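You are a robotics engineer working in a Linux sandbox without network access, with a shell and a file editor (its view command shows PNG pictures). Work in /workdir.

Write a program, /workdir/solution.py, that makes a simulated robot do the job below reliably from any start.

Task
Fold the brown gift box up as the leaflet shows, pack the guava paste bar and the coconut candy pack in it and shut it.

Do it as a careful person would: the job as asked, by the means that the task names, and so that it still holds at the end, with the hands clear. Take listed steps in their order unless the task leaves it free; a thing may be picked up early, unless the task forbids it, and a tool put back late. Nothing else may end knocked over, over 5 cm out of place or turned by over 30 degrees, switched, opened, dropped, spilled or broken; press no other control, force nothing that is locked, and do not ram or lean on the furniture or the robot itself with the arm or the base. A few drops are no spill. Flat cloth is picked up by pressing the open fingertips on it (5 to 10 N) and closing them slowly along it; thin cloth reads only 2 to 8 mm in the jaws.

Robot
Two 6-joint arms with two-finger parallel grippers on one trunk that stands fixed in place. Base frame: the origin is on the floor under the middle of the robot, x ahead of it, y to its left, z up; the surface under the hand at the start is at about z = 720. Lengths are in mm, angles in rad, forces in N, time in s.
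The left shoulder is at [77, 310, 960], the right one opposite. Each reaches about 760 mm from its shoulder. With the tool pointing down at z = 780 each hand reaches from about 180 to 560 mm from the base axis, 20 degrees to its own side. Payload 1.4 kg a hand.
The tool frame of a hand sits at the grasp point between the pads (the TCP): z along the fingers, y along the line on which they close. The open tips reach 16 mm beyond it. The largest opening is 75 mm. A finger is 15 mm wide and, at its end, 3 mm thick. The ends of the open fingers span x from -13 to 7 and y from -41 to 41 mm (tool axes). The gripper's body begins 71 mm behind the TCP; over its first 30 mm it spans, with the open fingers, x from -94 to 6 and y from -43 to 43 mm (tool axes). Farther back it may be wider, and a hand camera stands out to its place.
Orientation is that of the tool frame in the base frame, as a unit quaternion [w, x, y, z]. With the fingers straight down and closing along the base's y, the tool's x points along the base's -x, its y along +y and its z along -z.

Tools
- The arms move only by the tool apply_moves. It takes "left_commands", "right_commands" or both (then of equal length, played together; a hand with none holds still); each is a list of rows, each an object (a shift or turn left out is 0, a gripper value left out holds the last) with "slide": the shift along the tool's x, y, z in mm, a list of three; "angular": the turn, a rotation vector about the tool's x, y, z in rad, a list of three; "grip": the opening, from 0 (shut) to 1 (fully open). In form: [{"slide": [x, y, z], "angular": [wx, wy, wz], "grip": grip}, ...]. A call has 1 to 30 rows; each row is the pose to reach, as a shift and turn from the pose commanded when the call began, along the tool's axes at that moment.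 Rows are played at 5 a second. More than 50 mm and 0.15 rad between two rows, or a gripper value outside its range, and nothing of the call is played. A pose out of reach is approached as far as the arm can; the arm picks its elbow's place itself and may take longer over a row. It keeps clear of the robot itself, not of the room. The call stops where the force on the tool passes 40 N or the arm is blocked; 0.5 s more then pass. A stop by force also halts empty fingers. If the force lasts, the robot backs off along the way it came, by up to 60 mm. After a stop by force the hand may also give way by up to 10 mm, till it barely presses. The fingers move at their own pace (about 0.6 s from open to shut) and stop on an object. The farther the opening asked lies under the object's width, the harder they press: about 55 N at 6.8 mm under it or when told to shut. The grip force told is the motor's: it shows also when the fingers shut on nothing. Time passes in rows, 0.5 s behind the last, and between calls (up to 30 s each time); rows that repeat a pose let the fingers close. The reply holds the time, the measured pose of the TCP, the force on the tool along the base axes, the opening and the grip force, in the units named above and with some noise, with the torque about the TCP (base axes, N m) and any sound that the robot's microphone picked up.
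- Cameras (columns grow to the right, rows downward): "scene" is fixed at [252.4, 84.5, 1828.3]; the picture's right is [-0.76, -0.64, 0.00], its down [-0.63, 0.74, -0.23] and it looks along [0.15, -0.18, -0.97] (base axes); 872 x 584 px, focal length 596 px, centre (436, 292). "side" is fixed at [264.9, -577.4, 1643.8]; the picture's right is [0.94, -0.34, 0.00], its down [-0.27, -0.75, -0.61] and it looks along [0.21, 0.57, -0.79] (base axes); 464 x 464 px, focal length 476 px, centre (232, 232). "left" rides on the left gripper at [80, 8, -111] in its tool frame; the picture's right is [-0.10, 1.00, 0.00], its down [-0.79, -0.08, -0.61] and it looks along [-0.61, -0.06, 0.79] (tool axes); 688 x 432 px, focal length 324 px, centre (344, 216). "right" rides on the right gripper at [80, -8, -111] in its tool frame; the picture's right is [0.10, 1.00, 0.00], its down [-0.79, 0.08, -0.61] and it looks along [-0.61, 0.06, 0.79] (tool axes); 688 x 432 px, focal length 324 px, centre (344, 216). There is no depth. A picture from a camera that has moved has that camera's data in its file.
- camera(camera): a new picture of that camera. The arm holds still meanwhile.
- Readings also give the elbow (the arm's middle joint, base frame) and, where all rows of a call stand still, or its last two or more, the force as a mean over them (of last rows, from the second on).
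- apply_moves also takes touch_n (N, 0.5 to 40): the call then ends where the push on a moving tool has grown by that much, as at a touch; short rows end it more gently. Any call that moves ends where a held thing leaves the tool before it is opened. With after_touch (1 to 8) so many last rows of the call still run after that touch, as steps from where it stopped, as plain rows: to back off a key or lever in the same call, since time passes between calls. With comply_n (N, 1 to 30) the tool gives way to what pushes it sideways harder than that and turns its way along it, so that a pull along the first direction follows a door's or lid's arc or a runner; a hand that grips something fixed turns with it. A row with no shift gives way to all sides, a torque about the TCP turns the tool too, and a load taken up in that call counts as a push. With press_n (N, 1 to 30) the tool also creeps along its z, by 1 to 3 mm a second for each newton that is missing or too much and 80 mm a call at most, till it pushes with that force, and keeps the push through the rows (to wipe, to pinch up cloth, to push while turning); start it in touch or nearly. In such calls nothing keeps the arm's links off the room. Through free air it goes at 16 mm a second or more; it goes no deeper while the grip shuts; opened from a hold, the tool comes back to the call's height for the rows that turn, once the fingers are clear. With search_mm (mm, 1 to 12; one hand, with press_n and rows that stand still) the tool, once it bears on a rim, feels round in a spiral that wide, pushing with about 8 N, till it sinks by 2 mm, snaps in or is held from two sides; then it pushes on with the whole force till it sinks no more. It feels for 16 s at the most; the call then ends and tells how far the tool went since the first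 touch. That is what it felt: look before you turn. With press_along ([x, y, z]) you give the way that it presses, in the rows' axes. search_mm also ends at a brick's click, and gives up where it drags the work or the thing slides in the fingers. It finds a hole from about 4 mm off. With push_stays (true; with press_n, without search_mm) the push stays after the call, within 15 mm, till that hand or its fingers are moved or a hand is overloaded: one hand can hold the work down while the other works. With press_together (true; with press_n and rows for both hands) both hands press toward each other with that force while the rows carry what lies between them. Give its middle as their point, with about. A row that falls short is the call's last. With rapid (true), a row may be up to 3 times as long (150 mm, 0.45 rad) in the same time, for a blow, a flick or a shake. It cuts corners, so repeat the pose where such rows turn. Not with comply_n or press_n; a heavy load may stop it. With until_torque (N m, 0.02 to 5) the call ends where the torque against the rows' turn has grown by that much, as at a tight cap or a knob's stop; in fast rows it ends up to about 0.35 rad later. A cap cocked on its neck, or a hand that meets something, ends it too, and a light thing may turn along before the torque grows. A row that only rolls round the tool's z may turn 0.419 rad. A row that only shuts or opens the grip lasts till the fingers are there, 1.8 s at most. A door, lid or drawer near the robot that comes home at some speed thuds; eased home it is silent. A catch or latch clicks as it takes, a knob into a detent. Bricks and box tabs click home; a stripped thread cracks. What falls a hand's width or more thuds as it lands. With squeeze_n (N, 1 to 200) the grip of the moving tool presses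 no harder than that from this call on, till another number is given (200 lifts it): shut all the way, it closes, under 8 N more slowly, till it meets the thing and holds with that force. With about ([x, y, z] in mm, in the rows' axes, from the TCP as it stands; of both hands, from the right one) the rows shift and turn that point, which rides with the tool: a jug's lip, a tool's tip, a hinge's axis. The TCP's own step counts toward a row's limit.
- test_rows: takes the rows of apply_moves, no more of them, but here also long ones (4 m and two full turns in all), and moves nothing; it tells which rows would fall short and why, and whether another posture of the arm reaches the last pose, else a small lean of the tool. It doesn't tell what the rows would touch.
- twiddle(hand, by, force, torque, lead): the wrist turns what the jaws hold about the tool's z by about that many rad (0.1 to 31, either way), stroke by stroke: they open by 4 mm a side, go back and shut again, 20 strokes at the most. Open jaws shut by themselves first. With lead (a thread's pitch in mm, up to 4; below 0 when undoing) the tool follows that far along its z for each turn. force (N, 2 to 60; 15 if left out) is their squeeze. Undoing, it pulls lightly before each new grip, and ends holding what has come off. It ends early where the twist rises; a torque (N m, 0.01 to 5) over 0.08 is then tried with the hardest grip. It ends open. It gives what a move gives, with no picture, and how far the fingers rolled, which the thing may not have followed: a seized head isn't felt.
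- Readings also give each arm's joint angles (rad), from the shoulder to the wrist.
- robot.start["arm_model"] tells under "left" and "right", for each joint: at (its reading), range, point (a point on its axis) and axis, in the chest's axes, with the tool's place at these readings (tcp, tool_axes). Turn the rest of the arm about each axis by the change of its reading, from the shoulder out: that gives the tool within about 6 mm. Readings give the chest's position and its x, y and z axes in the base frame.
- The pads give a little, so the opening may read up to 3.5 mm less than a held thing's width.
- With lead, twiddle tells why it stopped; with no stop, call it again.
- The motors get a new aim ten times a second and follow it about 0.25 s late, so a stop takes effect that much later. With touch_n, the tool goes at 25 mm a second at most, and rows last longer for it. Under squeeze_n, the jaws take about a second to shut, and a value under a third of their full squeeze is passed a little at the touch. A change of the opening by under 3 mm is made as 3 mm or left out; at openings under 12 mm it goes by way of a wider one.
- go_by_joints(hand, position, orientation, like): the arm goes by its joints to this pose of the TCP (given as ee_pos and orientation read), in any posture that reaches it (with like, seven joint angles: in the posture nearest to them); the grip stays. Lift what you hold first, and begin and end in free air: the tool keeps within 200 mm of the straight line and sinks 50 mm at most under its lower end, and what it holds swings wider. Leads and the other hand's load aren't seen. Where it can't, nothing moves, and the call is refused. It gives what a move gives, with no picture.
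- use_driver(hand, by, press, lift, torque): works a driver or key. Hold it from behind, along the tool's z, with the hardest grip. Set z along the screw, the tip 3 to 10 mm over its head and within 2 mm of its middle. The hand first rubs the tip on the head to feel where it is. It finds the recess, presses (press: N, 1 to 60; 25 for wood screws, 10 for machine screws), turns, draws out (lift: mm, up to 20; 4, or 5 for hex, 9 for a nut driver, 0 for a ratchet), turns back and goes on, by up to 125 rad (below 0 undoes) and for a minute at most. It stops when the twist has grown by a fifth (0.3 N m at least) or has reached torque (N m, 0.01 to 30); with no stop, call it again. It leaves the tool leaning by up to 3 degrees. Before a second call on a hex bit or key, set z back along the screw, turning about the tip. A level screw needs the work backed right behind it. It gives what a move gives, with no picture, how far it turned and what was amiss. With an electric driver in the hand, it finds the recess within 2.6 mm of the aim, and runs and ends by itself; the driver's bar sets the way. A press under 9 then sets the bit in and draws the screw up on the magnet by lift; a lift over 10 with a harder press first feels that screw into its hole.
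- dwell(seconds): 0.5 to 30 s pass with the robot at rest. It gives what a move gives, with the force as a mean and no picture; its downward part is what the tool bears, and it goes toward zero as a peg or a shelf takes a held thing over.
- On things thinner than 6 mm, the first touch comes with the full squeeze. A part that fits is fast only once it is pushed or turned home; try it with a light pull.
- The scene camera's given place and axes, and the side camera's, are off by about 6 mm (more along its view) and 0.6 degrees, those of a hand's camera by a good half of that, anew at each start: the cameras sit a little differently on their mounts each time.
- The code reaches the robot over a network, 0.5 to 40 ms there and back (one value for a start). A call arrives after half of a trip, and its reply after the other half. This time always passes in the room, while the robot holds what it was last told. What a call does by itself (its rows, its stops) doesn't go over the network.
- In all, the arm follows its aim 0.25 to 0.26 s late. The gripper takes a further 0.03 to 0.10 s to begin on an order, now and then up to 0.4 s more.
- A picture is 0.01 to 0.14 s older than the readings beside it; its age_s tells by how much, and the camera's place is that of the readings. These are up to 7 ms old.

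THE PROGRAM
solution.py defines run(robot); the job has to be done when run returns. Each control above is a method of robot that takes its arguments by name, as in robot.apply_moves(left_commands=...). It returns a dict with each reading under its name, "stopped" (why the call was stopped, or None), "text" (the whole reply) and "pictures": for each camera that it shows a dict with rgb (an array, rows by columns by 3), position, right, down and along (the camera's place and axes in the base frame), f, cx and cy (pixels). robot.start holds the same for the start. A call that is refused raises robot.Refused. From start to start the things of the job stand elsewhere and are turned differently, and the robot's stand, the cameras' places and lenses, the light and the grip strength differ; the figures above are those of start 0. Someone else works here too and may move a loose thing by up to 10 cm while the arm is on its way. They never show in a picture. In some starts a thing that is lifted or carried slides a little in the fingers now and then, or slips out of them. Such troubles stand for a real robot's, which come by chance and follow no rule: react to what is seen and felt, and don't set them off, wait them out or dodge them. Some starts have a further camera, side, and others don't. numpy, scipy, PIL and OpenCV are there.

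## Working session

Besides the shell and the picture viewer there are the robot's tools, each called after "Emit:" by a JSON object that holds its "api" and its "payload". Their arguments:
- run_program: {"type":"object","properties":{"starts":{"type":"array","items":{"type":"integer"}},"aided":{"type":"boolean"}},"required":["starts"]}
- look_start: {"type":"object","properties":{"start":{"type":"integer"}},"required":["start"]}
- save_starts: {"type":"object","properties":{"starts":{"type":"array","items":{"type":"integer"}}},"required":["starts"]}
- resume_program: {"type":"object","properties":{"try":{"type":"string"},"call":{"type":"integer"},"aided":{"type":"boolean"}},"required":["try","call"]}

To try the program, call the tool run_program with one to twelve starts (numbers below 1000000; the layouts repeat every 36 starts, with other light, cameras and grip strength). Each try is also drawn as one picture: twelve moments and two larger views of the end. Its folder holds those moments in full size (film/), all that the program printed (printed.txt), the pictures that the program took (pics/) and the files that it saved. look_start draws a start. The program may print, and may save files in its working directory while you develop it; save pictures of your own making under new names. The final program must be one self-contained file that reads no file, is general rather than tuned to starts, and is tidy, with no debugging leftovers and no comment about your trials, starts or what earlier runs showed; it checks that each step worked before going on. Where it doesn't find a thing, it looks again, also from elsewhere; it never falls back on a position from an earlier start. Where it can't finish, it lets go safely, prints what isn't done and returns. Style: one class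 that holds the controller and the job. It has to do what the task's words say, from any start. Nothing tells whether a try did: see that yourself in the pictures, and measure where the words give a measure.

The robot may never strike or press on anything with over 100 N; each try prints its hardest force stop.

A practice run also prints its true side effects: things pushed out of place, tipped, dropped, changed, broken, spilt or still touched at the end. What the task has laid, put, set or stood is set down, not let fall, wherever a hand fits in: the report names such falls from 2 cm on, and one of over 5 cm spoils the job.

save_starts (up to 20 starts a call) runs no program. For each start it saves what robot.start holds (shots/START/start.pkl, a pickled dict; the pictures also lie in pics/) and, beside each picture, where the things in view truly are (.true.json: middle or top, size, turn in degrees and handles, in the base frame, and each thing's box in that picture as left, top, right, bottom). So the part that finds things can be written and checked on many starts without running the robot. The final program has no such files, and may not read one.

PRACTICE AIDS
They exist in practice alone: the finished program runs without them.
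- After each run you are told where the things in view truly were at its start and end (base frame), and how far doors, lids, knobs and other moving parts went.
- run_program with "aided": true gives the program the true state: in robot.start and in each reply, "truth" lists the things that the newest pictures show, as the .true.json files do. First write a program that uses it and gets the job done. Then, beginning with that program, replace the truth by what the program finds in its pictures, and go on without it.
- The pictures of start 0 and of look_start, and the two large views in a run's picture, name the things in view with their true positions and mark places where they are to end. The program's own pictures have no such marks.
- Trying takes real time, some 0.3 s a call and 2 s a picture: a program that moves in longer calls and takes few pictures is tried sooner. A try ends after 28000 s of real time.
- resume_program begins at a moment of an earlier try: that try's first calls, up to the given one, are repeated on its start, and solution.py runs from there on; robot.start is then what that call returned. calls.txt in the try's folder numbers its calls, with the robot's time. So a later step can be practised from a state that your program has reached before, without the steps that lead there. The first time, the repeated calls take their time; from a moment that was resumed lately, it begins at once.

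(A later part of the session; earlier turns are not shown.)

```bash
cd /workdir; cat src/b_arm.py
```

```text
    def __init__(self, robot):
        self.robot = robot
        self.arm, self.mount, self.error, self.q, self.aim_q = {}, {}, {}, {}, {}
        self.reading, self.sent, self.pose, self.aim = {}, {}, {}, {}
        for hand in HANDS:
            model = robot.start['arm_model'][hand]
            chest = np.array(robot.start['chest position'], float).round()
            tool = np.array(model['tool_axes'], float)
            self.arm[hand] = dict(
                at=np.array(model['at'])[JOINTS], points=np.array(model['point'])[JOINTS] + chest,
                axes=unit(np.array(model['axis'])[JOINTS]),
                tool=frame(axes(tool[2], tool[1]), chest + model['tcp']))
            s = -SIGN[hand]
            along = unit((-0.607, -0.06 * s, 0.792))
            self.mount[hand] = frame(axes(along, cross(along, (-0.099 * s, 0.995, 0))), (80, 8 * s, -111))
            self.error[hand] = np.zeros(18)
        self.width = {hand: OPEN for hand in HANDS}
        self.fixed = {name: np.eye(4) for name in ('scene', 'side') if name in robot.start['pictures']}
        self.things = {}
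        self.table = None
        self.grasp = None
        self.clicks = 0
        self.take(robot.start, reset=True)

    # ---- The arms' geometry. error: 6 joint offsets, a twist of the base, a twist of the camera.

    def chain(self, hand, q, nominal=False):
        """The tool's pose, and a point and the axis of each joint."""
        arm = self.arm[hand]
        pose = np.eye(4) if nominal else twist(self.error[hand][6:12], arm['points'][0])
        rotation, shift = pose[:3, :3], pose[:3, 3]
        points, directions = np.empty((6, 3)), np.empty((6, 3))
        for i, (point, axis) in enumerate(zip(arm['points'], arm['axes'])):
            points[i], directions[i] = rotation @ point + shift, rotation @ axis
            rotation = rotation @ turn(axis * (q[i] - arm['at'][i]))
            shift = points[i] - rotation @ point
        return frame(rotation, shift) @ arm['tool'], points, directions

    def ik(self, hand, pose, q=None, nominal=False):
        """Joint angles for a pose, and their least distance from a limit (below 0: out of reach)."""
        q = np.array(self.aim_q[hand] if q is None else q, float)
        for _ in range(30):
            now, points, directions = self.chain(hand, q, nominal)
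            miss = np.r_[pose[:3, 3] - now[:3, 3], 200 * turn_of(pose[:3, :3] @ now[:3, :3].T)]
            if np.abs(miss).max() < 0.05:
                read = q - self.error[hand][:6]
                return q, min((read - LOWER).min(), (UPPER - read).min())
            jacobian = np.c_[cross(directions, now[:3, 3] - points), 200 * directions]
            step = np.linalg.solve(jacobian @ jacobian.T + 25 * np.eye(6), jacobian @ miss)
            q += step * min(1, 0.4 / np.abs(step).max())
        return q, -1.0

    def posture(self, hand, pose):
        best = self.ik(hand, pose, POSTURES[0])
        return best if best[1] > 0 else max(best, self.ik(hand, pose, POSTURES[1]), key=lambda r: r[1])

    def droop(self, hand, q):
        """How far the true joint angles lie from those that are read."""
        pose, points, directions = self.chain(hand, q, nominal=True)
        centres = np.array([points[0], *(points[1:5] + points[2:6]) / 2, at(pose, (-44, 0, -95))])
        torques = [directions[i] @ cross(LINK_WEIGHT[i:] @ (centres[i:] - points[i]), (0, 0, -1))
                   for i in range(6)]
        return self.error[hand][:6] + SAG * torques

    def true_joints(self, hand, reading):
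        guess = np.array(self.last[f'{hand}_joint angles'])[JOINTS]
        q = self.ik(hand, reading, guess, nominal=True)[0]
        return q + self.droop(hand, q)

    def as_read(self, hand, q):
        read = q - self.droop(hand, q - self.error[hand][:6])
        return self.chain(hand, read, nominal=True)[0]

    def balls(self, hand, q, width):
        """Balls round the hand (first) and the arm."""
        pose, points, _ = self.chain(hand, q)
        parts = [HAND_BALLS] + [FINGER_BALLS * (1, s, 1, 1) + (0, s * width / 2, 0, 0) for s in (1, -1)]
        parts = [np.c_[at(pose, part[:, :3]), part[:, 3]] for part in parts]
        for a, b, count in ((points[4], points[3], 3), (points[3], points[2], 7), (points[2], points[1], 7)):
            parts.append(np.c_[np.linspace(a, b, count), np.full(count, 44)])
        return np.vstack(parts)

    def headroom(self, hand, q, width):
        """The hand's least distance from the trunk and the leaflet."""
        balls = self.balls(hand, q, width)[:-14]
        x, y, z, radius = balls.T
        foot, low, high = self.table['leaflet']
        slope = (foot - x) * 0.83 + (z - TABLE) * 0.55
        outside = np.maximum.reduce([slope, low - y, y - high, z - TABLE - 290])
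        return min((x - radius).min() - TRUNK, (outside - radius).min())

    def clearance(self, hand, q, width):
        """The arm's least distance from anything."""
        balls = self.balls(hand, q, width)
        other = self.balls(OTHER[hand], self.aim_q[OTHER[hand]], self.width[OTHER[hand]])
        gaps = [(norm(balls[:, None, :3] - other[:, :3]) - balls[:, 3:] - other[:, 3]).min(),
                (balls[:, 2] - balls[:, 3]).min() - TABLE, self.headroom(hand, q, width)]
        for thing in self.things.values():
            if not thing.get('held'):
                gaps.append((self.distance(thing, balls[:, :3]) - balls[:, 3]).min())
        return min(gaps)

    def reachable(self, hand, poses, width=OPEN):
        """The poses' worst margin, in mm; 200 mm count as one radian to a joint's limit."""
        worst = np.inf
        for pose in poses:
            q, margin = self.posture(hand, pose)
            if margin < 0:
                return 200 * margin - 100
            worst = min(worst, 200 * margin, self.headroom(hand, q, width))
        return worst

    # ---- Motion. A key is (pose, opening) or (pose, opening, least number of rows).

    def take(self, reply, reset=False):
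        if 'left_ee_pos' in reply:
            self.last = reply
            for hand in HANDS:
                w, *vector = reply[f'{hand}_orientation']
                rotation = turn(2 * np.arctan2(norm(vector), w) * unit(vector))
                self.reading[hand] = frame(rotation, reply[f'{hand}_ee_pos'])
            if reset:
                self.sent = dict(self.reading)
            self.update_poses()
        return reply

    def update_poses(self):
        for hand in HANDS:
            self.q[hand] = self.true_joints(hand, self.reading[hand])
            self.aim_q[hand] = self.true_joints(hand, self.sent[hand])
            self.pose[hand] = self.chain(hand, self.q[hand])[0]
            self.aim[hand] = self.chain(hand, self.aim_q[hand])[0]

    def opening(self, hand):
        return self.last[f'{hand}_width']

    def wait(self, seconds):
        self.take(self.robot.dwell(seconds=seconds))

    def play(self, paths, **options):
        """Plays, for each hand, a list of (pose, opening), one for each row."""
        while True:
            commands, count = {}, min(30, len(next(iter(paths.values()))))
            for hand, path in paths.items():
                q, origin, rows = self.aim_q[hand], inv(self.sent[hand]), []
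                for pose, width in path[:count]:
                    q = self.ik(hand, pose, q)[0]
                    self.sent[hand] = self.as_read(hand, q)
                    step = origin @ self.sent[hand]
                    rows.append(dict(slide=step[:3, 3].tolist(), angular=turn_of(step[:3, :3]).tolist(),
                                     grip=float(np.clip(width / OPEN, 0, 1))))
                commands[f'{hand}_commands'] = rows
                self.width[hand] = path[count - 1][1]
            idle = {hand: [(self.aim[hand], self.width[hand])] for hand in HANDS if hand not in paths
                    and norm(self.aim[hand][:3, 3] - self.pose[hand][:3, 3]) > 8}
            try:
                reply = self.robot.apply_moves(**commands, **options)
            except self.robot.Refused as refusal:
                for hand in paths:
                    self.sent[hand] = self.as_read(hand, self.aim_q[hand])
                raise RuntimeError(f'a move was refused: {refusal}')
            text, options = reply['text'], {}
            self.clicks += 'click' in text
            halted = bool(reply['stopped']) or 'out of reach' in text
            self.take(reply, reset=halted)
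            if halted and 'left the tool' not in text:
                raise RuntimeError(f'a move was stopped: {reply["stopped"] or "out of reach"}')
            if halted:
                count = max(1, int(text.split('stopped in row ')[1].split()[0]) - 1)
                paths = self.rejoin({**idle, **{hand: path[count:] for hand, path in paths.items()}}, paths)
            else:
                paths = {hand: path[count:] for hand, path in paths.items()}
            if not all(paths.values()):
                return

    def rejoin(self, rests, paths):
        """Leads the hands from where a stop left them back onto the rest of their paths."""
        rests = {hand: rest or paths[hand][-1:] for hand, rest in rests.items()}
        lead = max(rows_between(self.aim[hand], rest[0][0], 40, 0.12) for hand, rest in rests.items())
        length = max(map(len, rests.values()))
        return {hand: [(blend(self.aim[hand], rest[0][0], i / lead), rest[0][1]) for i in range(1, lead)]
                + rest + rest[-1:] * (length - len(rest)) for hand, rest in rests.items()}

    def move_hands(self, keys, step=20, **options):
        """Moves the hands in straight lines from key to key, by `step` mm a row at most."""
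        paths, poses = {hand: [] for hand in keys}, dict(self.aim)
        for stage in zip(*keys.values()):
            rows = max(max([rows_between(poses[hand], key[0], step), *key[2:]])
                       for hand, key in zip(keys, stage))
            for hand, (pose, width, *_) in zip(keys, stage):
                paths[hand] += [(blend(poses[hand], pose, (i + 1) / rows), width) for i in range(rows)]
                poses[hand] = pose
        self.play(paths, **options)

    def move(self, hand, *keys, step=20, **options):
        self.move_hands({hand: keys}, step, **options)

    def track(self, hand, *keys, gain=0.6, step=8):
        """Goes from key to key, each time making up for a share of the joints' give so far."""
        for pose, *rest in keys:
            give = gain * (self.aim_q[hand] - self.q[hand])
            self.move(hand, (self.chain(hand, self.ik(hand, pose)[0] + give)[0], *rest), step=step)

    def pushing(self, hand, pose, force, point=TIP):
        """The pose to ask for, so that the hand stands at `pose` and exerts the force there."""
        q = self.ik(hand, pose)[0]
        _, points, directions = self.chain(hand, q)
        return self.chain(hand, q + cross(directions, at(pose, point) - points) @ force / STIFFNESS)[0]

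    def bearing(self, hand, pose, weight, point=TIP):
        return self.pushing(hand, pose, np.array([0, 0, -weight]), point)

    def joint_path(self, hand, postures):
        path = [self.aim_q[hand]]
        for goal in postures:
            start, rows = path[-1], 1 + int(np.abs(goal - path[-1]).max() / 0.25)
            while True:
                part = np.linspace(start, goal, rows + 1)
                poses = [self.chain(hand, q)[0] for q in part]
                if all(rows_between(a, b, 42, 0.13) == 1 for a, b in zip(poses, poses[1:])):
                    break
                rows += 1 + rows // 8
            path += list(part[1:])
        return path

    def route(self, hand, pose, width):
        """A way by the joints through free air, direct or with a detour upward."""
        goal, margin = self.posture(hand, pose)
        if margin < 0:
            raise RuntimeError('a pose is out of reach')
        size = max(width, self.width[hand])
        enough = min(18, *(self.clearance(hand, q, size) - 2 for q in (self.aim_q[hand], goal)))
        here, rest = self.aim[hand], self.rest_pose(hand)
        best = -np.inf, None
        for detour in ([], [raised(pose, 60)], [raised(here, 60)], [raised(here, 70), raised(pose, 70)],
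                       [rest], [raised(here, 70), rest, raised(pose, 70)],
                       [raised(here, 130), raised(pose, 130)]):
            postures = [self.posture(hand, via) for via in detour]
            if all(margin > 0.03 for _, margin in postures):
                path = self.joint_path(hand, [q for q, _ in postures] + [goal])
                room = min(self.clearance(hand, q, size) for q in path)
                if room > best[0]:
                    best = room, path
                if room >= enough:
                    break
        return [(self.chain(hand, q)[0], width) for q in best[1][1:] + [goal]]

    def travel(self, hand, pose, width):
        self.play({hand: self.route(hand, pose, width)})

    def rest_pose(self, hand, wide=False):
        """Beside the work, with the camera on it; `wide`: out of the scene camera's way."""
        s = -SIGN[hand]
        if wide:
            return frame(lean(0, 15), (285, s * 500, 930), TIP)
        return frame(lean(-s * 90, 20, -s * 90), (380, s * 300, 900), TIP)

    def withdraw(self, *hands, wide=False):
        """Takes the hands to their rest poses."""
        routes = {hand: self.route(hand, self.rest_pose(hand, wide), OPEN) for hand in hands
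                  if rows_between(self.aim[hand], self.rest_pose(hand, wide), 15) > 1}
        if routes:
            length = max(map(len, routes.values()))
            self.play({hand: way + way[-1:] * (length - len(way)) for hand, way in routes.items()})
```

```bash
cd /workdir; cat src/c_vision.py
```

```text
    # ---- Vision. A thing is a dict with its shape, its pose on the table and its creases' angles.

    def frames(self, thing):
        """The pose of each panel, as a map from the flat blank's coordinates."""
        shape, poses = thing['shape'], {}
        for name, (parent, point, (x, y), _) in shape['panels'].items():
            if parent is None:
                poses[name] = thing['pose'] @ frame(np.eye(3), (0, 0, shape['half']))
            else:
                rotation = turn(np.radians(thing['angles'][name]) * np.array([y, -x, 0]))
                poses[name] = poses[parent] @ frame(rotation, (*point, 0), (*point, 0))
        return np.array(list(poses.values()))

    @staticmethod
    def inside(shape, local):
        """How far points (panel, point, xy) lie outside their panels' outlines."""
        planes = shape['planes']
        return (local[..., :2] @ planes[:, :, :2].transpose(0, 2, 1) + planes[:, None, :, 2]).max(-1)

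    def distance(self, thing, points):
        poses = self.frames(thing)
        local = (points - poses[:, None, :3, 3]) @ poses[:, :3, :3]
        beside = np.maximum(self.inside(thing['shape'], local), 0)
        return np.hypot(beside, np.maximum(np.abs(local[..., 2]) - thing['shape']['half'], 0)).min(0)

    def view(self, camera):
        """Takes a picture and prepares it for fitting."""
        return self.prepare(camera, self.take(self.robot.camera(camera=camera))['pictures'][camera])

    def prepare(self, camera, picture):
        rgb = cv2.GaussianBlur(picture['rgb'].astype(np.float32), (0, 0), 0.9)
        log = np.log(rgb + 8)
        warm, green = log[..., 0] - log[..., 2], log[..., 1] - (log[..., 0] + log[..., 2]) / 2
        light = log.mean(-1)
        blue = warm < np.percentile(warm, 20)
        level = np.median(light[blue])

        def ramp(value, low, high):
            return np.clip((value - low) / (high - low), 0, 1)

        plain = ramp(np.abs(green - 0.03), 0.17, 0.09)
        table = ramp(warm, 0.0, -0.13) * plain
        card = ramp(warm, 0.2, 0.4) * plain
        red, teal = ramp(green, -0.07, -0.15), ramp(green, 0.09, 0.15) * ramp(warm, 0.25, 0.1)
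        white = ramp(light - level, 0.2, 0.4) * ramp(np.abs(warm - 0.08), 0.28, 0.18)
        evidence = {'box': card - np.maximum.reduce([table, red, teal, 0.5 * white]), 'table': table}
        for name, own, other in zip(PACKS, (red, teal), (teal, red)):
            evidence[name] = np.maximum(own, 0.6 * white) - np.maximum.reduce([table, other, card])
        scale = cv2.blur(rgb.mean(-1), (7, 7))[..., None] + 15
        if camera in HANDS:
            pose = self.camera_pose(camera, self.pose[camera])
        else:
            pose = self.fixed[camera] @ frame(
                axes(picture['along'], np.array(picture['down'], float)), picture['position'])
        balls = np.vstack([self.balls(hand, self.q[hand], self.opening(hand)) for hand in HANDS])
        balls = balls[norm(balls[:, :3] - pose[:3, 3]) > balls[:, 3] + 30]
        return dict(camera=camera, pose=pose, f=picture['f'], log=log, evidence=evidence, balls=balls,
                    centre=np.array([picture['cx'], picture['cy']]) - 0.5,
                    slopes=[np.gradient(rgb, axis=axis) / scale for axis in (1, 0)])

    def camera_pose(self, hand, pose):
        return pose @ twist(self.error[hand][12:], TIP) @ self.mount[hand]

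    @staticmethod
    def hidden(view, points):
        """Whether an arm stands between the camera and each point."""
        eye = view['pose'][:3, 3]
        centres, radii = view['balls'][:, :3] - eye, view['balls'][:, 3]
        along = unit(points - eye) @ centres.T
        miss = (centres ** 2).sum(1) - along ** 2
        return ((miss < (radii + 2) ** 2) & (along > 0) & (along < norm(points - eye)[:, None] + radii)).any(1)

    def edges(self, view, thing):
        """The points of the thing's edges that the camera should see, and their normals in the picture."""
        shape, poses, eye = thing['shape'], self.frames(thing), view['pose'][:3, 3]
        owner = shape['owner']
        rotations = poses[owner, :3, :3]
        points = np.einsum('nij,nj->ni', rotations, shape['points']) + poses[owner, :3, 3]
        outward, face = np.einsum('nij,nj->ni', rotations, shape['normals']), rotations[:, :, 2]
        across = unit(cross(cross(face, outward), points - eye))
        across *= np.sign((across * outward).sum(1))[:, None]
        points += shape['half'] * np.sign((across * face).sum(1))[:, None] * face
        pixels = project(view, points)
        depth = (points - eye) @ view['pose'][:3, 2]
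        keep = (depth > 40) & (np.abs(pixels - view['centre']) < view['centre'] - 5).all(1)
        keep[keep] = ~self.hidden(view, points[keep])
        owner, points, across, face, pixels, depth = (v[keep] for v in (owner, points, across, face, pixels, depth))
        origin = ((eye - poses[:, None, :3, 3]) @ poses[:, :3, :3])

        def first_hit(offset):
            rays = points + across * (offset * depth / view['f'] + 0.5)[:, None] - eye
            local = rays @ poses[:, :3, :3]
            reach = -origin[..., 2] / (local[..., 2] + 1e-9)
            hit = (reach > 0) & (self.inside(shape, origin + reach[..., None] * local) <= 0)
            hit[owner, np.arange(len(owner))] = False
            gap = np.where(hit, (reach - 1) * norm(rays), np.inf)
            return gap.min(0), gap.argmin(0)

        (near, behind), (far, _) = first_hit(2), first_hit(6)
        free = np.isinf(near) & np.isinf(far)
        parallel = np.abs((face * poses[behind, :3, 2]).sum(1)) > 0.85
        inner = np.isfinite(near) & (near > -6) & ~(parallel & (near < 10))
        keep = (free | inner) & (first_hit(-1)[0] > -8)
        normals = unit(across @ view['pose'][:3, :2])
        return dict(owner=owner[keep], points=points[keep], pixels=pixels[keep], normals=normals[keep],
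                    free=free[keep])

    @staticmethod
    def contrast(view, name, edges, offsets):
        """How much each edge point, shifted by each offset along its normal, looks like an edge."""
        normal = edges['normals'][:, None]
        spots = edges['pixels'][:, None] + offsets[:, None] * normal
        gx, gy = (sample(slope, spots) for slope in view['slopes'])
        nx, ny = normal[..., :1], normal[..., 1:]
        strength = norm(gx * nx + gy * ny) - 0.7 * norm(gx * ny - gy * nx)
        within, beyond = (sample(view['evidence'][name], spots + s * normal) for s in (-2.5, 2.5))
        fits = np.where(edges['free'][:, None], (within - beyond) / 1.2, np.minimum(within, beyond) + 0.4)
        return np.maximum(strength, 0) * np.clip(fits, 0, 1)

    def fit(self, views, name, thing, spread, ranges, shift=(0, 0), slack=None):
        """Moves the thing, its creases and the cameras till its edges lie on those in the pictures.

        spread: how far each crease's angle may be off; shift: the same for the thing's place (mm,
        degrees); slack: the same for each view's camera. Returns the thing, and for each view the
        camera's pose, the pictures' weight on that pose and the number of edge points found.
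        """
        shape = thing['shape']
        slack = slack or [(1e-3, 1e-3)] * len(views)
        creases = [shape['names'].index(crease) for crease in spread]
        sigma = np.r_[shift[0], shift[0], np.radians([shift[1], *spread.values()]),
                      np.repeat(np.array(slack) * (1, np.pi / 180), 3)] + 1e-6
        first, x = 3 + len(spread), np.zeros(len(sigma))
        pivot = thing['pose'][:3, 3]

        def state():
            angles = {crease: thing['angles'][crease] + d for crease, d in zip(spread, np.degrees(x[3:]))}
            pose = twist(np.r_[x[:2], 0, 0, 0, x[2]], pivot) @ thing['pose']
            cameras = [twist(step, view['pose'][:3, 3] + 130 * view['pose'][:3, 2]) @ view['pose']
                       for step, view in zip(x[first:].reshape(-1, 6), views)]
            return {**thing, 'pose': pose, 'angles': {**thing['angles'], **angles}}, cameras

        for reach in ranges:
            now, cameras = state()
            poses, rows, misses, weights, counts = self.frames(now), [], [], [], []
            for i, (view, camera) in enumerate(zip(views, cameras)):
                view = {**view, 'pose': camera}
                edges = self.edges(view, now)
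                counts.append(0)
                if len(edges['free']) < 5:
                    continue
                offsets = np.arange(-reach - 1.5, reach + 1.6, 0.5)
                strength = self.contrast(view, name, edges, offsets)
                best = (strength * (1 - 0.6 * (offsets / (reach + 2)) ** 2)).argmax(1)
                peak = strength[np.arange(len(best)), best]
                share = np.maximum(strength - 0.6 * peak[:, None], 0) * (np.abs(offsets - offsets[best, None]) < 2.1)
                weight = np.clip((peak - 0.02) / 0.05, 0, 1) * np.where(edges['free'], 1, 0.3 * (reach < 7))
                local = at(inv(camera), edges['points'])
                normal = edges['normals']
                pull = np.c_[normal, -(normal * local[:, :2]).sum(1) / local[:, 2]] @ camera[:3, :3].T
                pull *= view['f'] / local[:, 2:]
                row = np.zeros((len(pull), len(x)))
                row[:, :2], row[:, 2] = pull[:, :2], cross(edges['points'] - pivot, pull)[:, 2]
                for column, k in enumerate(creases, 3):
                    _, point, (dx, dy), _ = shape['panels'][shape['names'][k]]
                    moment = cross(edges['points'] - at(poses[k], (*point, 0)), pull)
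                    row[:, column] = moment @ poses[k, :3, :3] @ (dy, -dx, 0) * shape['moves'][edges['owner'], k]
                centre = camera[:3, 3] + 130 * camera[:3, 2]
                row[:, first + 6 * i:first + 6 * i + 6] = -np.c_[pull, cross(edges['points'] - centre, pull)]
                rows.append(row)
                misses.append(share @ offsets / (share.sum(1) + 1e-9))
                weights.append(weight)
                counts[-1] = int((weight * (np.abs(misses[-1]) < 1.5)).sum())
            if not rows:
                normal_matrix = np.zeros((len(x), len(x)))
                break
            jacobian, miss, weight = np.vstack(rows), np.concatenate(misses), np.concatenate(weights)
            step = np.zeros(len(x))
            for _ in range(6):
                robust = weight / (1 + ((miss - jacobian @ step) / (0.5 + reach / 5)) ** 2) / (2 + reach)
                normal_matrix = jacobian.T @ (robust[:, None] * jacobian)
                step = np.linalg.solve(normal_matrix + np.diag(sigma ** -2.0),
                                       jacobian.T @ (robust * miss) - x / sigma ** 2)
            x += step
        now, cameras = state()
        blocks = [normal_matrix[k:k + 6, k:k + 6] for k in range(first, len(x), 6)]
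        return now, list(zip(cameras, blocks, counts))

    def plan_view(self, view, name, height=0.0):
        """A layer of evidence as seen on a level plane, on the table's map; 0 where an arm hides it."""
        points = np.dstack([MAP, np.full(MAP.shape[:2], TABLE + height)])
        layer = sample(view['evidence'][name], project(view, points))
        layer[(points - view['pose'][:3, 3]) @ view['pose'][:3, 2] < 30] = 0
        return layer * ~self.hidden(view, points.reshape(-1, 3)).reshape(layer.shape)

    def search(self, view, name, thing, yaws, allowed=None):
        """Looks for the thing all over the table; returns its best pose and how well that matches."""
        height = 2 * thing['shape']['half']
        layer, eye = self.plan_view(view, name, height), view['pose'][:3, 3]
        if allowed is not None:
            layer = np.where(allowed, layer, np.minimum(layer, 0))
        size = 76 if name == 'box' else 22
        layer = cv2.copyMakeBorder(layer.astype(np.float32), *[size] * 4, cv2.BORDER_CONSTANT, value=0)
        x, y, _ = place_of(thing['pose'])
        best = -1.0, thing['pose']
        for yaw in yaws:
            mask = np.zeros((2 * size + 1,) * 2, np.uint8)
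            poses = self.frames({**thing, 'pose': on_table(x, y, yaw)})
            for pose, (*_, outline) in zip(poses, thing['shape']['panels'].values()):
                rays = at(pose, np.c_[outline, np.full(len(outline), thing['shape']['half'])]) - eye
                shadow = (eye + rays * (TABLE + height - eye[2]) / rays[:, 2:])[:, :2] - (x, y)
                cv2.fillPoly(mask, [np.round((shadow[:, ::-1] / CELL + size) * 4).astype(np.int32)], 1, shift=2)
            rim = cv2.dilate(mask, np.ones((9, 9), np.uint8)) - mask
            template = (mask - 0.6 * rim).astype(np.float32)
            score = cv2.matchTemplate(layer, template / np.abs(template).sum(), cv2.TM_CCORR)
            spot = np.unravel_index(score.argmax(), score.shape)
            if score[spot] > best[0]:
                best = score[spot], on_table(*MAP[spot], yaw)
        return best[1], best[0]

    def survey(self, view):
        """Finds the table's edges and the foot of the leaflet."""
        blue = self.plan_view(view, 'table') > 0.5
        bright = sample(view['log'].mean(-1), project(view, np.dstack([MAP, np.full(blue.shape, TABLE)])))
        blue &= bright > np.median(bright[blue]) - 0.5
        blue = cv2.morphologyEx(blue.astype(np.uint8), cv2.MORPH_OPEN, np.ones((4, 4), np.uint8)) > 0
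        xs, ys = MAP[:, 0, 0], MAP[0, :, 1]
        front = xs[np.argmax(blue[:, np.abs(ys) < 450].mean(1) > 0.15)]
        sideways = ys[blue[(xs > front) & (xs < front + 300)].mean(0) > 0.15]
        points = np.c_[MAP.reshape(-1, 2), np.full(blue.size, TABLE)]
        covered = np.zeros(blue.size, bool)
        for thing in self.things.values():
            near = norm(points - thing['pose'][:3, 3]) < 300
            covered[near] |= self.distance(thing, points[near]) < 14
        covered = (covered | self.hidden(view, points)).reshape(blue.shape)
        rest = ~blue & ~covered & (bright > np.median(bright[blue]) - 0.4) & (MAP[..., 0] > front + 380)
        rest &= (MAP[..., 0] < front + 560) & (np.abs(MAP[..., 1]) < 400)
        rest = cv2.morphologyEx(rest.astype(np.uint8), cv2.MORPH_OPEN, np.ones((5, 5), np.uint8))
        count, labels, stats, _ = cv2.connectedComponentsWithStats(rest)
        leaflet = front + 430, -330, 330
        if count > 1 and stats[1:, 4].max() > 600:
            cells = MAP[labels == 1 + stats[1:, 4].argmax()]
            foot = np.percentile(cells[:, 0], 0.5)
            low = cells[cells[:, 0] < foot + 90, 1]
            leaflet = foot, min(low.min(), low.max() - 440), max(low.max(), low.min() + 440)
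        self.table = dict(front=front, right=sideways.min(), left=sideways.max(), leaflet=leaflet)
```

```bash
cd /workdir; cat ops.py
```

```text
from lib import *
from box import PAN,frames
def margin(b,h,M):
    best=-9
    for q0 in (b.q[h],[0,.8,1.2,.9,1.57,0],[0,.6,2,-.3,1.57,0]):
        q,ok=b.kin[h].ik(M[:3,:3],M[:3,3],q0); q=q-b.dq[h]
        if ok: best=max(best,min((q-LIM[0]).min(),(LIM[1]-q).min()))
    return best
def goto(b,h,M,w,up=0):
    b.travel(h,solve(b,h,M)[1],w/75); b.w[h]=w
def drag(b,h,p,roll,target,F=14,w=70,tilt=0):
    B0=b.B.copy(); y0=b.yaw; d=(target[2]-y0+180)%360-180
    K=lambda z,f=0:(b.load(h,b.P((*p,z),roll,tilt,0),(0,0,-f)),w)
    goto(b,h,K(70)[0],w); b.keys(h,[K(15)],v=20); b.keys(h,[(*K(3),3),(*K(3,F),4)],v=6); b.ts(h,'pressed')
    ks=[]; prev=K(3)[0]
    for t in np.linspace(0,1,19)[1:]:
        b.setbox(*(B0[:2,3]+t*(np.array(target[:2])-B0[:2,3])),y0+t*d); M=K(3)[0]
        ks.append((b.load(h,M,np.r_[.3*F*unit(M[:2,3]-prev[:2,3]),-F]),w)); prev=M
    b.keys(h,ks,v=15); b.ts(h,'dragged'); b.keys(h,[(*K(3,F),2),(*K(3),4),K(80)],v=20)
def hold(b,h,p,az,tilt,roll,F=20,via=None):
    K=lambda d,f=0:(b.load(h,b.P(np.add(p,d),az,tilt,roll),(0,0,-f)),0)
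    up=-lean(az,tilt)[:,2]; up=up/up[2]
    if via is None: goto(b,h,K(up*70)[0],0)
    b.keys(h,[K(up*70),K(up*12)],v=20); b.keys(h,[(*K(0*up),3),(*K(0*up,F),6)],v=8); b.ts(h,'hold')
    return lambda:b.keys(h,[(*K(0*up),5),K(up*80)],v=20)
class Edge:
    """poses of the outer fingertip in the plane across a hinge"""
    def __init__(s,b,h,n,u):
        s.b,s.h,s.H,s.u=b,h,b.H(n,0),u
        s.flip=max((1,-1),key=lambda f:margin(b,h,s.H@ptT(Rx(-50)@ori((0,0,-1),(0,f,0)),(u,60,20))))
    def c(s,w): return (0,s.flip*w/2,15)
    def __call__(s,y,z,tilt,w,F=(0,0),*n):
        M=s.H@ptT(Rx(-tilt)@ori((0,0,-1),(0,s.flip,0)),(s.u,y,z),s.c(w))
        return (s.b.load(s.h,M,s.H[:3,:3]@[0,*F],s.c(w)),w,*n)
    def pol(s,r,th,tilt,w,Fr=0,Ft=0,n=0,rows=0):
        c,si=np.cos(np.radians(th)),np.sin(np.radians(th))
        return s(r*c+n*si,r*si-n*c,tilt,w,(-Fr*c-Ft*si,-Fr*si+Ft*c),rows)
BULK=np.array([(83,0,-119,24),(-86,35,-70,10),(-86,-35,-70,10),(-2,35,-70,10),(-2,-35,-70,10),(-44,0,-170,33),(-90,0,-166,33),(0,0,15,6)],float)
def solve(b,h,M):
    best=(-9,None)
    for q0 in ([0,.8,1.2,.9,1.57,0],[0,.6,2,-.3,1.57,0]):
        q,ok=b.kin[h].ik(M[:3,:3],M[:3,3],q0); r=q-b.dq[h]
        if ok: best=max(best,(min((r-LIM[0]).min(),(LIM[1]-r).min()),q),key=lambda t:t[0])
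        if best[0]>0: break
    return best
def room(b,h,M):
    p=at(M,BULK[:,:3]); return min(solve(b,h,M)[0]*200,(p[:,0]-BULK[:,3]).min()-175)
def both(b,ks,v=20,**kw):
    n=len(next(iter(ks.values()))); P={h:[] for h in ks}; G={h:[] for h in ks}; A=dict(b.cmd)
    for i in range(n):
        m=max(max(len(b.line(A[h],k[i][0],v)),k[i][2] if len(k[i])>2 else 1) for h,k in ks.items())
        for h,k in ks.items():
            P[h]+=[lerp(A[h],k[i][0],(j+1)/m) for j in range(m)]; G[h]+=[k[i][1]/75]*m; A[h]=k[i][0]; b.w[h]=k[i][1]
    return b.play(P,G,**kw)
SPOTS=[(s*x,y) for s in(1,-1) for x,y in((108,-82),(108,82),(120,0),(102,166),(188,0))]+[(0,242)]
def boxT(x,y,yaw): return T(Rz(yaw),(x,y,720))
def stroke(b,target,edge=200,F=10):
    p0=np.r_[b.B[:2,3],b.yaw]; d=np.array(target)-p0; d[2]=(d[2]+180)%360-180; d*=min(1,50/abs(d[2]))
    B=lambda t:boxT(*(p0+t*d)); opts={}
    for h,s in(('left',-1),('right',1)):
        opts[h]=[]
        for p in SPOTS:
            ws=[at(B(t),(*p,3)) for t in(0,.5,1)]
            if min(w[0] for w in ws)<edge+25: continue
            r,R=max(((min(room(b,h,ptT(R,w)) for w in ws[::2]),R) for R in(lean(s*az,t,s*ro) for az,t,ro in((80,22,90),(80,22,0),(40,35,0)))),key=lambda t:min(t[0],40))
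            if r>10: opts[h].append((min(r,40),p,R,np.array(ws)))
    l,r=max(((l,r) for l in opts['left'] for r in opts['right']),key=lambda t:min(t[0][0],t[1][0])+min((t[0][3][:,1]-t[1][3][:,1]).min(),220))
    b.say('stroke',l[:2],r[:2],d)
    ch={'left':l,'right':r}
    def K(h,t,z,f=0,mu=0,*n):
        _,p,R,ws=ch[h]; u=at(B(t+.01),(*p,3))-at(B(t),(*p,3))
        return (b.load(h,ptT(R,at(B(t),(*p,3+z))),mu*f*unit(u)-[0,0,f]),0,*n)
    for h in ch: goto(b,h,K(h,0,70)[0],0)
    both(b,{h:[K(h,0,12)] for h in ch},v=20); both(b,{h:[K(h,0,0,0,0,3),K(h,0,0,F,0,3)] for h in ch},v=8)
    both(b,{h:[K(h,t,0,F,.35) for t in np.linspace(0,1,9)]+[K(h,1,0,F,.35,2)] for h in ch},v=15)
    both(b,{h:[K(h,1,0,0,0,3),K(h,1,70)] for h in ch},v=20)
    b.say('  aimed',p0+d); b.shot('scene','cal'); b.locate(); b.angles('  got')
def chain(lens,angs):
    a=np.radians(np.cumsum(angs)); return np.dot(lens,np.cos(a)),np.dot(lens,np.sin(a)),np.degrees(a[-1])
def prise(b,h,E,lens,angs,Fr,Ft,tilt=-15,w=45):
    R=sum(lens); c=E.c(w)
    goto(b,h,E(R+9,70,8,w)[0],w); b.keys(h,[E(R+9,15,8,w)],v=25); b.keys(h,[E(R+9,-1.5,8,w),E(R+9,-1.5,8,w,(0,-3),2)],v=5)
    b.keys(h,[E(R-2,-1.5,8,w,(-Fr-2,-2),5)]); b.ts(h,'push',c)
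    ks=[]
    for t in np.linspace(0,1,9)[1:]:
        y,z,a=chain(lens,t*np.array(angs)); s,co=np.sin(np.radians(a)),np.cos(np.radians(a)); ft=Ft*t**.5
        ks.append(E(y-2*co+1.5*s,z-2*s-1.5*co,8+(tilt-8)*t,w,(-Fr*co-ft*s,-Fr*s+ft*co),2))
    b.keys(h,ks,v=10); b.dwell(3); b.ts(h,'prised',c)
    b.keys(h,[E(y+12,z,tilt,w,(0,0),2),E(R+15,z+10,10,w)],v=20); b.angles('  let go')
def pinchlift(b,h,n,u,flip,R=62.5,top=56,beta=3,grow=0,look=True,wait=3,gap=6):
    def Q(z,phi,w,d,F=0,share=0,g=None): return b.load(h,pinch(b.H(n,0),u,d,z,phi,w,beta+max(phi-15,0)*grow,flip),(0,0,-F),(0,flip*(-w/2+share*w),15)),g or w
    w0=min(75,R+gap+8); d0=w0-R-gap
    goto(b,h,Q(80,-2.5,w0,d0)[0],w0); b.keys(h,[(*Q(20,-2.5,w0,d0),5)],v=20)
    if look: b.look(h)
    b.keys(h,[Q(10,-2.5,w0,d0),(*Q(1,-2.5,w0,d0),4),(*Q(1,-2.5,w0,d0,16,.25),5)],v=5)
    ws=list(np.arange(w0-3,R-5.6,-3)); b.keys(h,[Q(1,-2.5,w,min(d0,w-R+2.5),16,.25) for w in ws+ws[-1:]])
    for ps in np.array_split(np.linspace(0,top,int(top/6)+1),1):
        b.keys(h,[(*Q(1+3*np.sin(np.radians(p)),p,R-4.5,-3,21,0,g=R-5.5),2) for p in ps])
    b.dwell(wait); b.angles('peak')
    b.keys(h,[(b.cmd[h],75,3)]); b.keys(h,[Q(2,top,75,3),Q(6,top-6,75,9),Q(8,8,75,9),Q(80,8,75,5)],v=20); b.angles('free')
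def away(b,h,y=300,z=900):
    s=1 if h=='left' else -1; goto(b,h,tipT(lean(-s*90,20,-s*90),(380,s*y,z)),b.w.get(h,75))
def G(b,h,n,u,flip,th,phi=0,a=21,F=0,sq=0,beta=3,R=62.5):
    m=np.radians(90-th+phi); w=min(a*np.tan(m)+3/np.cos(m),72); H=b.H(n,0); t=np.radians(th)
    M=H@ptT(Rx(phi)@Ry(-beta)@ori((0,0,-1),(0,flip,0)),(u,R*np.cos(t)+1.5*np.sin(t),R*np.sin(t)-1.5*np.cos(t)),(0,flip*w/2,15-a))
    return b.load(h,M,(0,0,-F)),(0 if sq else w)
def quiet(b):
    say=b.say
    b.say=lambda *a:None if 'left the tool' in str(a) else say(*a)
class Grip:
    def __init__(s,b,h,u,flip,beta,r=42): s.b,s.h,s.u,s.flip,s.beta,s.r=b,h,u,flip,beta,r
    def K(s,th,w,F=0,out=0,pitch=None,z=0,rows=1):
        b=s.b; H=b.H('front',th); M=b.H('front',th if pitch is None else pitch)@T(Rz(s.beta)@ori((0,-1,0),(0,0,-s.flip)),(0,0,0))
        M=ptT(M[:3,:3],at(H,(s.u,s.r,0))+[0,0,z])@T(np.eye(3),(0,0,-out))
        s.M=M; return b.fk(s.h,b.ik(s.h,b.load(s.h,M,(0,0,-F)))[0]+s.bias),w,rows
    bias=0
    def trim(s,th,z=1.5,n=2):
        b,h=s.b,s.h
        for i in range(n):
            s.K(th,0,z=z); s.bias=s.bias+b.ik(h,s.M)[0]-b.ik(h,b.pose[h])[0]; b.keys(h,[s.K(th,0,z=z,rows=4)]); b.aim[h]=s.M; b.ts(h,'trim')
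    def take(s,lim=0):
        b,h=s.b,s.h; th=b.ang['front']; p=max(th,lim); w=24+(p-th)*.8
        goto(b,h,s.K(th,w,0,60,p)[0],w); b.keys(h,[s.K(th,w,0,0,p,rows=6)],v=15)
        b.keys(h,[s.K((th+p)/2,w/2,0,0,p,rows=2),s.K(p,0,0,0,p,rows=2),s.K(p,0,rows=4)],squeeze_n=200); b.st(h,'grip')
        b.keys(h,[s.K(t,0,6) for t in np.linspace(p,90,8)]+[s.K(90,0,6,rows=2)]); b.st(h,'up')
    def carry(s,x,y,yaw):
        b=s.b; p0=np.r_[b.B[:2,3],b.yaw]; d=np.array([x,y,yaw])-p0; d[2]=(d[2]+180)%360-180; ks=[]
        for t in np.linspace(0,1,7)[1:]: b.setbox(*(p0+t*d)); ks.append(s.K(85,0,2))
        b.keys(s.h,ks+[s.K(85,0,z=1.5,rows=3)],v=10); s.trim(85)
    def press(s,th=90,F=20): s.b.keys(s.h,[s.K(th,0,F,rows=5)]); s.b.aim[s.h]=s.M; s.b.ts(s.h,'press')
    def leave(s,th=55):
        b,h=s.b,s.h; b.keys(h,[s.K(85,0,2,rows=3)]); s.bias=0; b.keys(h,[s.K(th,0,1),s.K(th,36,rows=4),s.K(th,36,0,60)],v=15)
def back_off(M,d): return M@T(np.eye(3),(0,0,-d))
def ear(b,h,n,top=150,z=22,r=34,wait=5):
    sx=1 if n[-1]=='R' else -1
    def K(t,out=0):
        H=b.H(n,t); p=at(H,(0,r,-1.5-out)); ax=H[:3,0]*np.sign(H[2,0]); p=p+ax*(720+z-p[2])/ax[2]
        R=b.B[:3,:3]@(lean(90+90*sx,40,0) if n[0]=='f' else lean(90+sx*np.interp(t,(30,140),(90,52)),53,90*sx))
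        nb=H[:3,2]; return ptT(R,p-nb*(abs(nb@R[:,0])*5.5+abs(nb@R[:,1])*2.6)),0
    a0=b.ang[n]; M=K(a0,14)[0]
    goto(b,h,back_off(M,70),0); b.keys(h,[(M,0)],v=20); b.aim[h]=M; b.ts(h,'at'); b.ang[n]=None
    b.keys(h,[K(t) for t in range(15,136,15)],v=7); b.aim[h]=K(135)[0]; b.ts(h,'135')
    for i in range(2): b.track(h,[K(top)],gain=.7,v=7)
    b.dwell(wait); b.ts(h,'held')
    b.keys(h,[K(t) for t in np.arange(top-15,69,-15)]+[K(70,10),(back_off(K(70,10)[0],60),0)],v=12); b.angles('rel'); b.ang[n]=88
def upright(b,h,sx):
    def K(t,out=0): return b.B@ptT(lean(90+90*sx,63,90*sx),at(np.linalg.inv(b.B)@b.H('back',t),(sx*76,32,-7.5-out))),0
    M=K(55,12)[0]; goto(b,h,back_off(M,90),0); b.ang['back']=None; b.keys(h,[(M,0)],v=20)
    b.keys(h,[K(t) for t in(65,80,92,92)],v=6); b.aim[h]=K(92)[0]; b.ts(h,'upright'); b.keys(h,[K(80),K(68),K(65,5),(back_off(K(65,5)[0],90),0)],v=8); b.angles('rel'); b.ang['back']=85
def side(b,h,t,g):
    sx=1 if t=='R' else -1; H=b.H('outer'+t,0); e=lambda a:np.array([np.cos(np.radians(a)),np.sin(np.radians(a))])
    def K(p,tilt,w,upper=True,beta=24,y=-15,rows=1):
        R=Rx(-tilt)@Ry(sx*beta)@ori((0,0,-1),(0,-sx,0)) if 0 else Rx(-tilt)@Ry(sx*beta)@ori((0,0,-1),(0,sx*FL,0))
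        return H@ptT(R,(-sx*y,*p),(0,(-1 if upper else 1)*sx*FL*w/2,15)),w,rows
    P=lambda a,be,r=35:63*e(a)+7*e(a+be/2)+r*e(a+be)
    goto(b,h,K((150,70),55,0,y=-25)[0],0)
    first=t=='R'
    b.keys(g.h,[g.K(88,0,z=1.5,rows=4),g.K(90,0,z=32 if first else 22)],v=8); b.angles('lifted')
    for n in('outer','top','inner'): b.ang[n+t]=None
    b.keys(h,[K((150,15),63,0,y=-25,beta=10),K((145,7),63,0,y=-25,beta=10),K((100,7),63,0,y=-25,beta=10),K((100,20),63,0,y=-25,beta=10)],v=12); b.ts(h,'under')
    a=78 if first else 89
    b.keys(g.h,[g.K(a,0,z=1.5),g.K(a,0,20,rows=5)],v=8); b.angles('down')
    U=lambda a,w=0:K(P(a,10)+2*e(a+10-90),63,w)
    if first:
        b.keys(h,[U(a) for a in list(range(15,55,5))+[40,30,20,12]]+[K((160,25),60,0),K((160,90),55,0)],v=10); b.angles('pre'); b.keys(g.h,[g.K(90,0,20,rows=4)])
        upright(b,h,sx)
        goto(b,h,K((160,90),55,0)[0],0); b.keys(h,[K((160,25),60,0),U(10)],v=15)
    b.keys(h,[U(a,np.interp(a,(30,75),(0,60))) for a in range(15,90,5)]+[K(P(88,10)+(2,0),63,60)],v=8); b.aim[h]=b.cmd[h]; b.ts(h,'88')
    def S(be,rows=2):
        p=P(90,be)+1.5*e(be); d=np.array([np.interp(be,(10,60,120,160),(24,8,3,1.5)),np.interp(be,(10,90,180),(48,42,28))])-p
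        return K(p,np.degrees(np.arctan2(-d[1],d[0])),np.linalg.norm(d),rows=rows)
    b.K,b.S=K,S
def roll(b,h,t,g):
    sx=1 if t=='R' else -1; H=b.H('outer'+t,0); e=lambda a:np.array([np.cos(np.radians(a)),np.sin(np.radians(a))])
    def K(p,tilt,w,upper=True,beta=24,y=-15,rows=1):
        R=Rx(-tilt)@Ry(sx*beta)@ori((0,0,-1),(0,sx*FL,0))
        return H@ptT(R,(-sx*y,*p),(0,(-1 if upper else 1)*sx*FL*w/2,15)),w,rows
    P=lambda a,be,r=35:63*e(a)+7*e(a+be/2)+r*e(a+be)
    def S(be,rows=2):
        p=P(90,be)+1.5*e(be)+(0,np.interp(be,(60,120),(0,3))); d=np.array([np.interp(be,(10,60,120,160),(24,8,3,1.5)),np.interp(be,(10,90,180),(48,42,31))])-p
        return K(p,np.degrees(np.arctan2(-d[1],d[0])),np.linalg.norm(d),rows=rows,beta=np.interp(be,(60,145),(24,32)),y=np.interp(be,(60,145),(-15,-8)))
    for ks in((25,40,55),(70,85,100),(115,130),(145,)):
        b.track(h,[S(k) for k in ks],gain=.5,v=8); b.ts(h,str(ks[-1]))
    V=lambda z,w,rows=2:K((2.5-w,z),0,w,y=-2,beta=32,rows=rows)
    b.track(h,[V(24,30,4),V(12,30,4)],gain=.5,v=8); b.ts(h,'deep')
    b.keys(h,[V(z,w,3) for z,w in((12,26),(13,23),(15,20),(17,17),(18,14))],v=8); b.aim[h]=b.cmd[h]; b.ts(h,'w14')
    b.heard=''
    for i in range(3):
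        M=V(16,9)[0]
        b.keys(h,[(M,0,6),(b.load(h,M,(0,0,-4)),0,4)],squeeze_n=7+4*i); b.ts(h,'sq')
        if 'click' in b.heard: break
        b.keys(h,[(b.load(h,M,(0,0,-4)),13,5)]); b.ts(h,'13')
        if 'click' in b.heard: break
    b.keys(h,[(b.pose[h],30,4)],squeeze_n=200); b.angles('open'); b.keys(h,[(back_off(b.cmd[h],80),30)]); b.angles('out')
SQ=12
FL=-1
def seat(b,h,sx,F=12):
    K=lambda z,f=0:(b.load(h,b.P((sx*82,-8,z),90,32,-90*sx*FL*-1),(0,0,-f)),0)
    goto(b,h,K(120)[0],0); b.keys(h,[K(76)],v=20); b.track(h,[K(72),K(69)],gain=.8); b.ts(h,'over')
    b.heard=''
    for f in(4,8,F): b.track(h,[(K(64,f)[0],0,4)],gain=0); b.ts(h,'seat%d'%f)
    b.keys(h,[K(66),K(120)],v=15); b.angles('seated')
def pack(b,h,name,z,tilt=12):
    s=1 if h=='left' else -1; t=b.truth[name]; c=np.array(t['centre'],float)
    az=max((t['yaw'],t['yaw']+180),key=lambda a:margin(b,h,ptT(lean(a,tilt),c)))
    G=lambda dz:ptT(lean(az,tilt),(c[0],c[1],725+dz))
    goto(b,h,G(90),75); b.keys(h,[(G(30),75)]); b.track(h,[(G(8),75),(G(0),75,2)],gain=.7); b.ts(h,'at pack')
    b.keys(h,[(b.cmd[h],0,6)],squeeze_n=12); b.ts(h,'held'); b.keys(h,[(G(40),0),(G(130),0)],v=20)
    P=lambda dz,o=0:b.P((-s*o,4,z+5+dz),90-s*90,tilt,0)
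    goto(b,h,P(95-z,170),0); b.keys(h,[(P(85-z),0)]); b.track(h,[(P(75-z),0),(P(50-z),0),(P(15),0),(P(2),0),(P(0),0,2)],gain=.7); b.ts(h,'down'); b.say(b.truth[name])
    w=b.last[h+'_width']+9
    b.keys(h,[(b.cmd[h],w,4)]); M=b.cmd[h].copy(); M[2,3]+=85-z; b.keys(h,[(M,w),(P(85-z,170),w)],squeeze_n=200); b.ts(h,'out'); b.say(b.truth[name]['centre'],b.truth[name]['yaw']); away(b,h)
def holder(b,h):
    s=1 if h=='left' else -1
    return Grip(b,h,50*s,-s,-26*s,r=46)
def letgo(b,g):
    b.keys(g.h,[g.K(89,0,2,rows=3),g.K(89,24,rows=4),g.K(89,24,0,60)],v=15); away(b,g.h)
def grab(b,g):
    h=g.h; goto(b,h,g.K(89,24,0,60)[0],24); b.track(h,[g.K(89,24,0,25),g.K(89,24)],gain=.7); b.keys(h,[(b.cmd[h],12,2),(b.cmd[h],0,4)],squeeze_n=200); g.press()
def tuckfold(b,h,top=118,back=-62,beta=55):
    s=1 if h=='right' else -1; L0,T0=b.ang['lid'],b.ang['tuck']
    def K(L,Tk,w,out=0,rows=1):
        return back_off(face(b.H('tuck',Tk,{**b.ang,'lid':L}),s*42,30,-s*beta,-s),out),w,rows
    b.ang['tuck']=None; b.ang['lid']=None; b.ang['wingL']=b.ang['wingR']=None
    goto(b,h,K(L0,T0,40,60)[0],40); b.track(h,[K(L0,T0,40,20),K(L0,T0,40)],gain=.6); b.ts(h,'at tuck')
    b.keys(h,[K(L0,T0,15,rows=2),K(L0,T0,0,rows=4)],squeeze_n=20); b.ts(h,'grip')
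    for ts in((.15,.3,.45,.6),(.8,1,1)):
        b.keys(h,[K(L0+t*(back-L0),T0+t*(top-T0),0,rows=2) for t in ts],v=10); b.aim[h]=b.cmd[h]; b.ts(h,'fold')
    b.dwell(2); b.angles('held')
    b.keys(h,[K(-45,90,0),K(-32,68,0,rows=3)],v=12); b.angles('fwd')
    b.keys(h,[K(-32,68,40,rows=4),K(-32,68,40,70)],v=12,squeeze_n=200); b.angles('rel'); away(b,h); b.ang.update(lid=-32,tuck=66,wingL=0,wingR=0)
def wing(b,h,top=158):
    L=b.ang['lid']; sx=1 if h=='right' else -1; Hl=b.H('lid',L); n='wing'+'LR'[sx>0]
    R=b.B[:3,:3]@Rx(L)@lean(90+78*sx,72,0); side=np.sign(R[:,1]@Hl[:3,2])
    def K(x,d,w,s=55,F=(0,0),rows=1):
        c=(0,side*w/2,15); return b.load(h,ptT(R,at(Hl,(sx*x,s,d)),c),Hl[:3,:3]@(sx*F[0],0,F[1]),c),w,rows
    def W(t,f=1,rows=1):
        I=lambda *v:np.interp(t,(0,15,60,90,120,160),v); c,si=np.cos(np.radians(t)),np.sin(np.radians(t))
        r=I(44,44,44,41,35,31); d=r*si+I(0,8,8,0,1,1.5); F=f*I(1,1.5,2,2,2,2)
        return K(76.5+r*c,d,d+I(16,16,16,12,6,2.5),I(55,55,55,52,43,42),(-F*si,F*max(c,0)),rows)
    b.ang[n]=None
    goto(b,h,K(165,-14,6,75)[0],6)
    def go(tag,*ks,gain=.3):
        b.track(h,ks,gain=gain,v=8); b.ts(h,tag); b.say('  front tip',at(np.linalg.inv(Hl)@b.pose[h],(0,side*b.last[h+'_width']/2,15)))
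    go('behind',K(140,-14,6),K(121,-14,6),gain=.7)
    go('30',W(0),W(15),W(30))
    go('60',W(45),W(60))
    go('90',W(75),W(90))
    go('120',W(105),W(120))
    go('140',W(140))
    go('top',W(top-6,rows=2),W(top,rows=3))
    b.dwell(3); b.ts(h,'held')
    b.keys(h,[W(t,0) for t in(140,120,105,90)]+[K(100,41,53),K(150,41,53,75)],v=10); b.angles('out'); away(b,h); b.ang[n]=92
def pin(b,h,F=14):
    sx=1 if h=='right' else -1
    K=lambda z,f=0:(b.load(h,b.P((sx*85,-18,z),90+sx*85,56,0,(5,0,15)),(0,0,-f)),30)
    goto(b,h,K(110)[0],30); b.track(h,[K(80),K(70)],gain=.8); b.keys(h,[(*K(65),2),(*K(64,F),4)]); b.aim[h]=K(65)[0]; b.ts(h,'pin')
    return lambda:b.keys(h,[(*K(66),3),K(110)])
def shut(b,h):
    s=1 if h=='right' else -1; L0,T0=b.ang['lid'],b.ang['tuck']
    Rp=lambda pitch:b.B[:3,:3]@Rx(pitch)@lean(90+90*s,np.interp(pitch,(10,40),(32,18)),0); side=-np.sign(Rp(0)[:,1]@b.B[:3,1])
    def K(L,Tk,r,w,pitch,up=0,F=(0,0),rows=1):
        c=(0,side*w/2,15); M=ptT(Rp(pitch),at(b.H('tuck',Tk,{**b.ang,'lid':L}),(s*10,r,-1.5))+[0,0,up],c)
        return b.load(h,M,b.H('lid',L)[:3,:3]@(0,-F[0],F[1])),w,rows
    def V(L,Tk,r,gap=0):
        M=K(L,Tk,r,0,L-18)[0]; Hl=np.linalg.inv(b.H('lid',L)); p=at(Hl,at(M,(0,0,15))); u=Hl[:3,:3]@M[:3,1]
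        return K(L,Tk,r,min((p[2]+3)/abs(u[2])+gap,72),L-18,F=(2,1),rows=2)
    b.ang['lid']=b.ang['tuck']=b.ang['wingL']=b.ang['wingR']=None
    goto(b,h,K(L0,T0,36,72,18,40)[0],72)
    def go(tag,*ks,gain=.5): b.track(h,ks,gain=gain,v=8); b.ts(h,tag)
    go('on',K(L0,T0,36,72,18,8))
    go('0',*[K(L,np.interp(L,(L0,10),(T0+5,80)),36,72,np.interp(L,(L0,10),(18,8))) for L in np.linspace(L0,10,4)[1:]])
    go('a',K(20,84,38,72,8))
    go('b',K(30,90,38,60,12),V(38,100,38,6))
    go('c',V(44,114,38))
    go('d',V(52,116,37),V(58,116,36))
    go('e',V(64,116,34)); b.shot(h); b.shot('left')
    def Q(L,F=1.5,up=0,w=70,r=70,pitch=10):
        c=(0,-side*w/2,15); H=b.H('lid',L)
        return b.load(h,ptT(Rp(pitch),at(H,(s*10,r,-3.5))+[0,0,up],c),F*H[:3,2],c),w,2
    go('in',Q(66,w=42,pitch=38),Q(68,w=55,pitch=24),Q(70),gain=.3); go('80',Q(80),gain=.3); b.keys(h,[Q(90),Q(90,6),Q(90,6)],v=8); b.ts(h,'down'); b.dwell(5); b.angles('down')
    b.keys(h,[Q(90),Q(90,0,30),Q(90,0,90)],v=10); b.angles('free'); away(b,h); b.dwell(10); b.angles('end')
```

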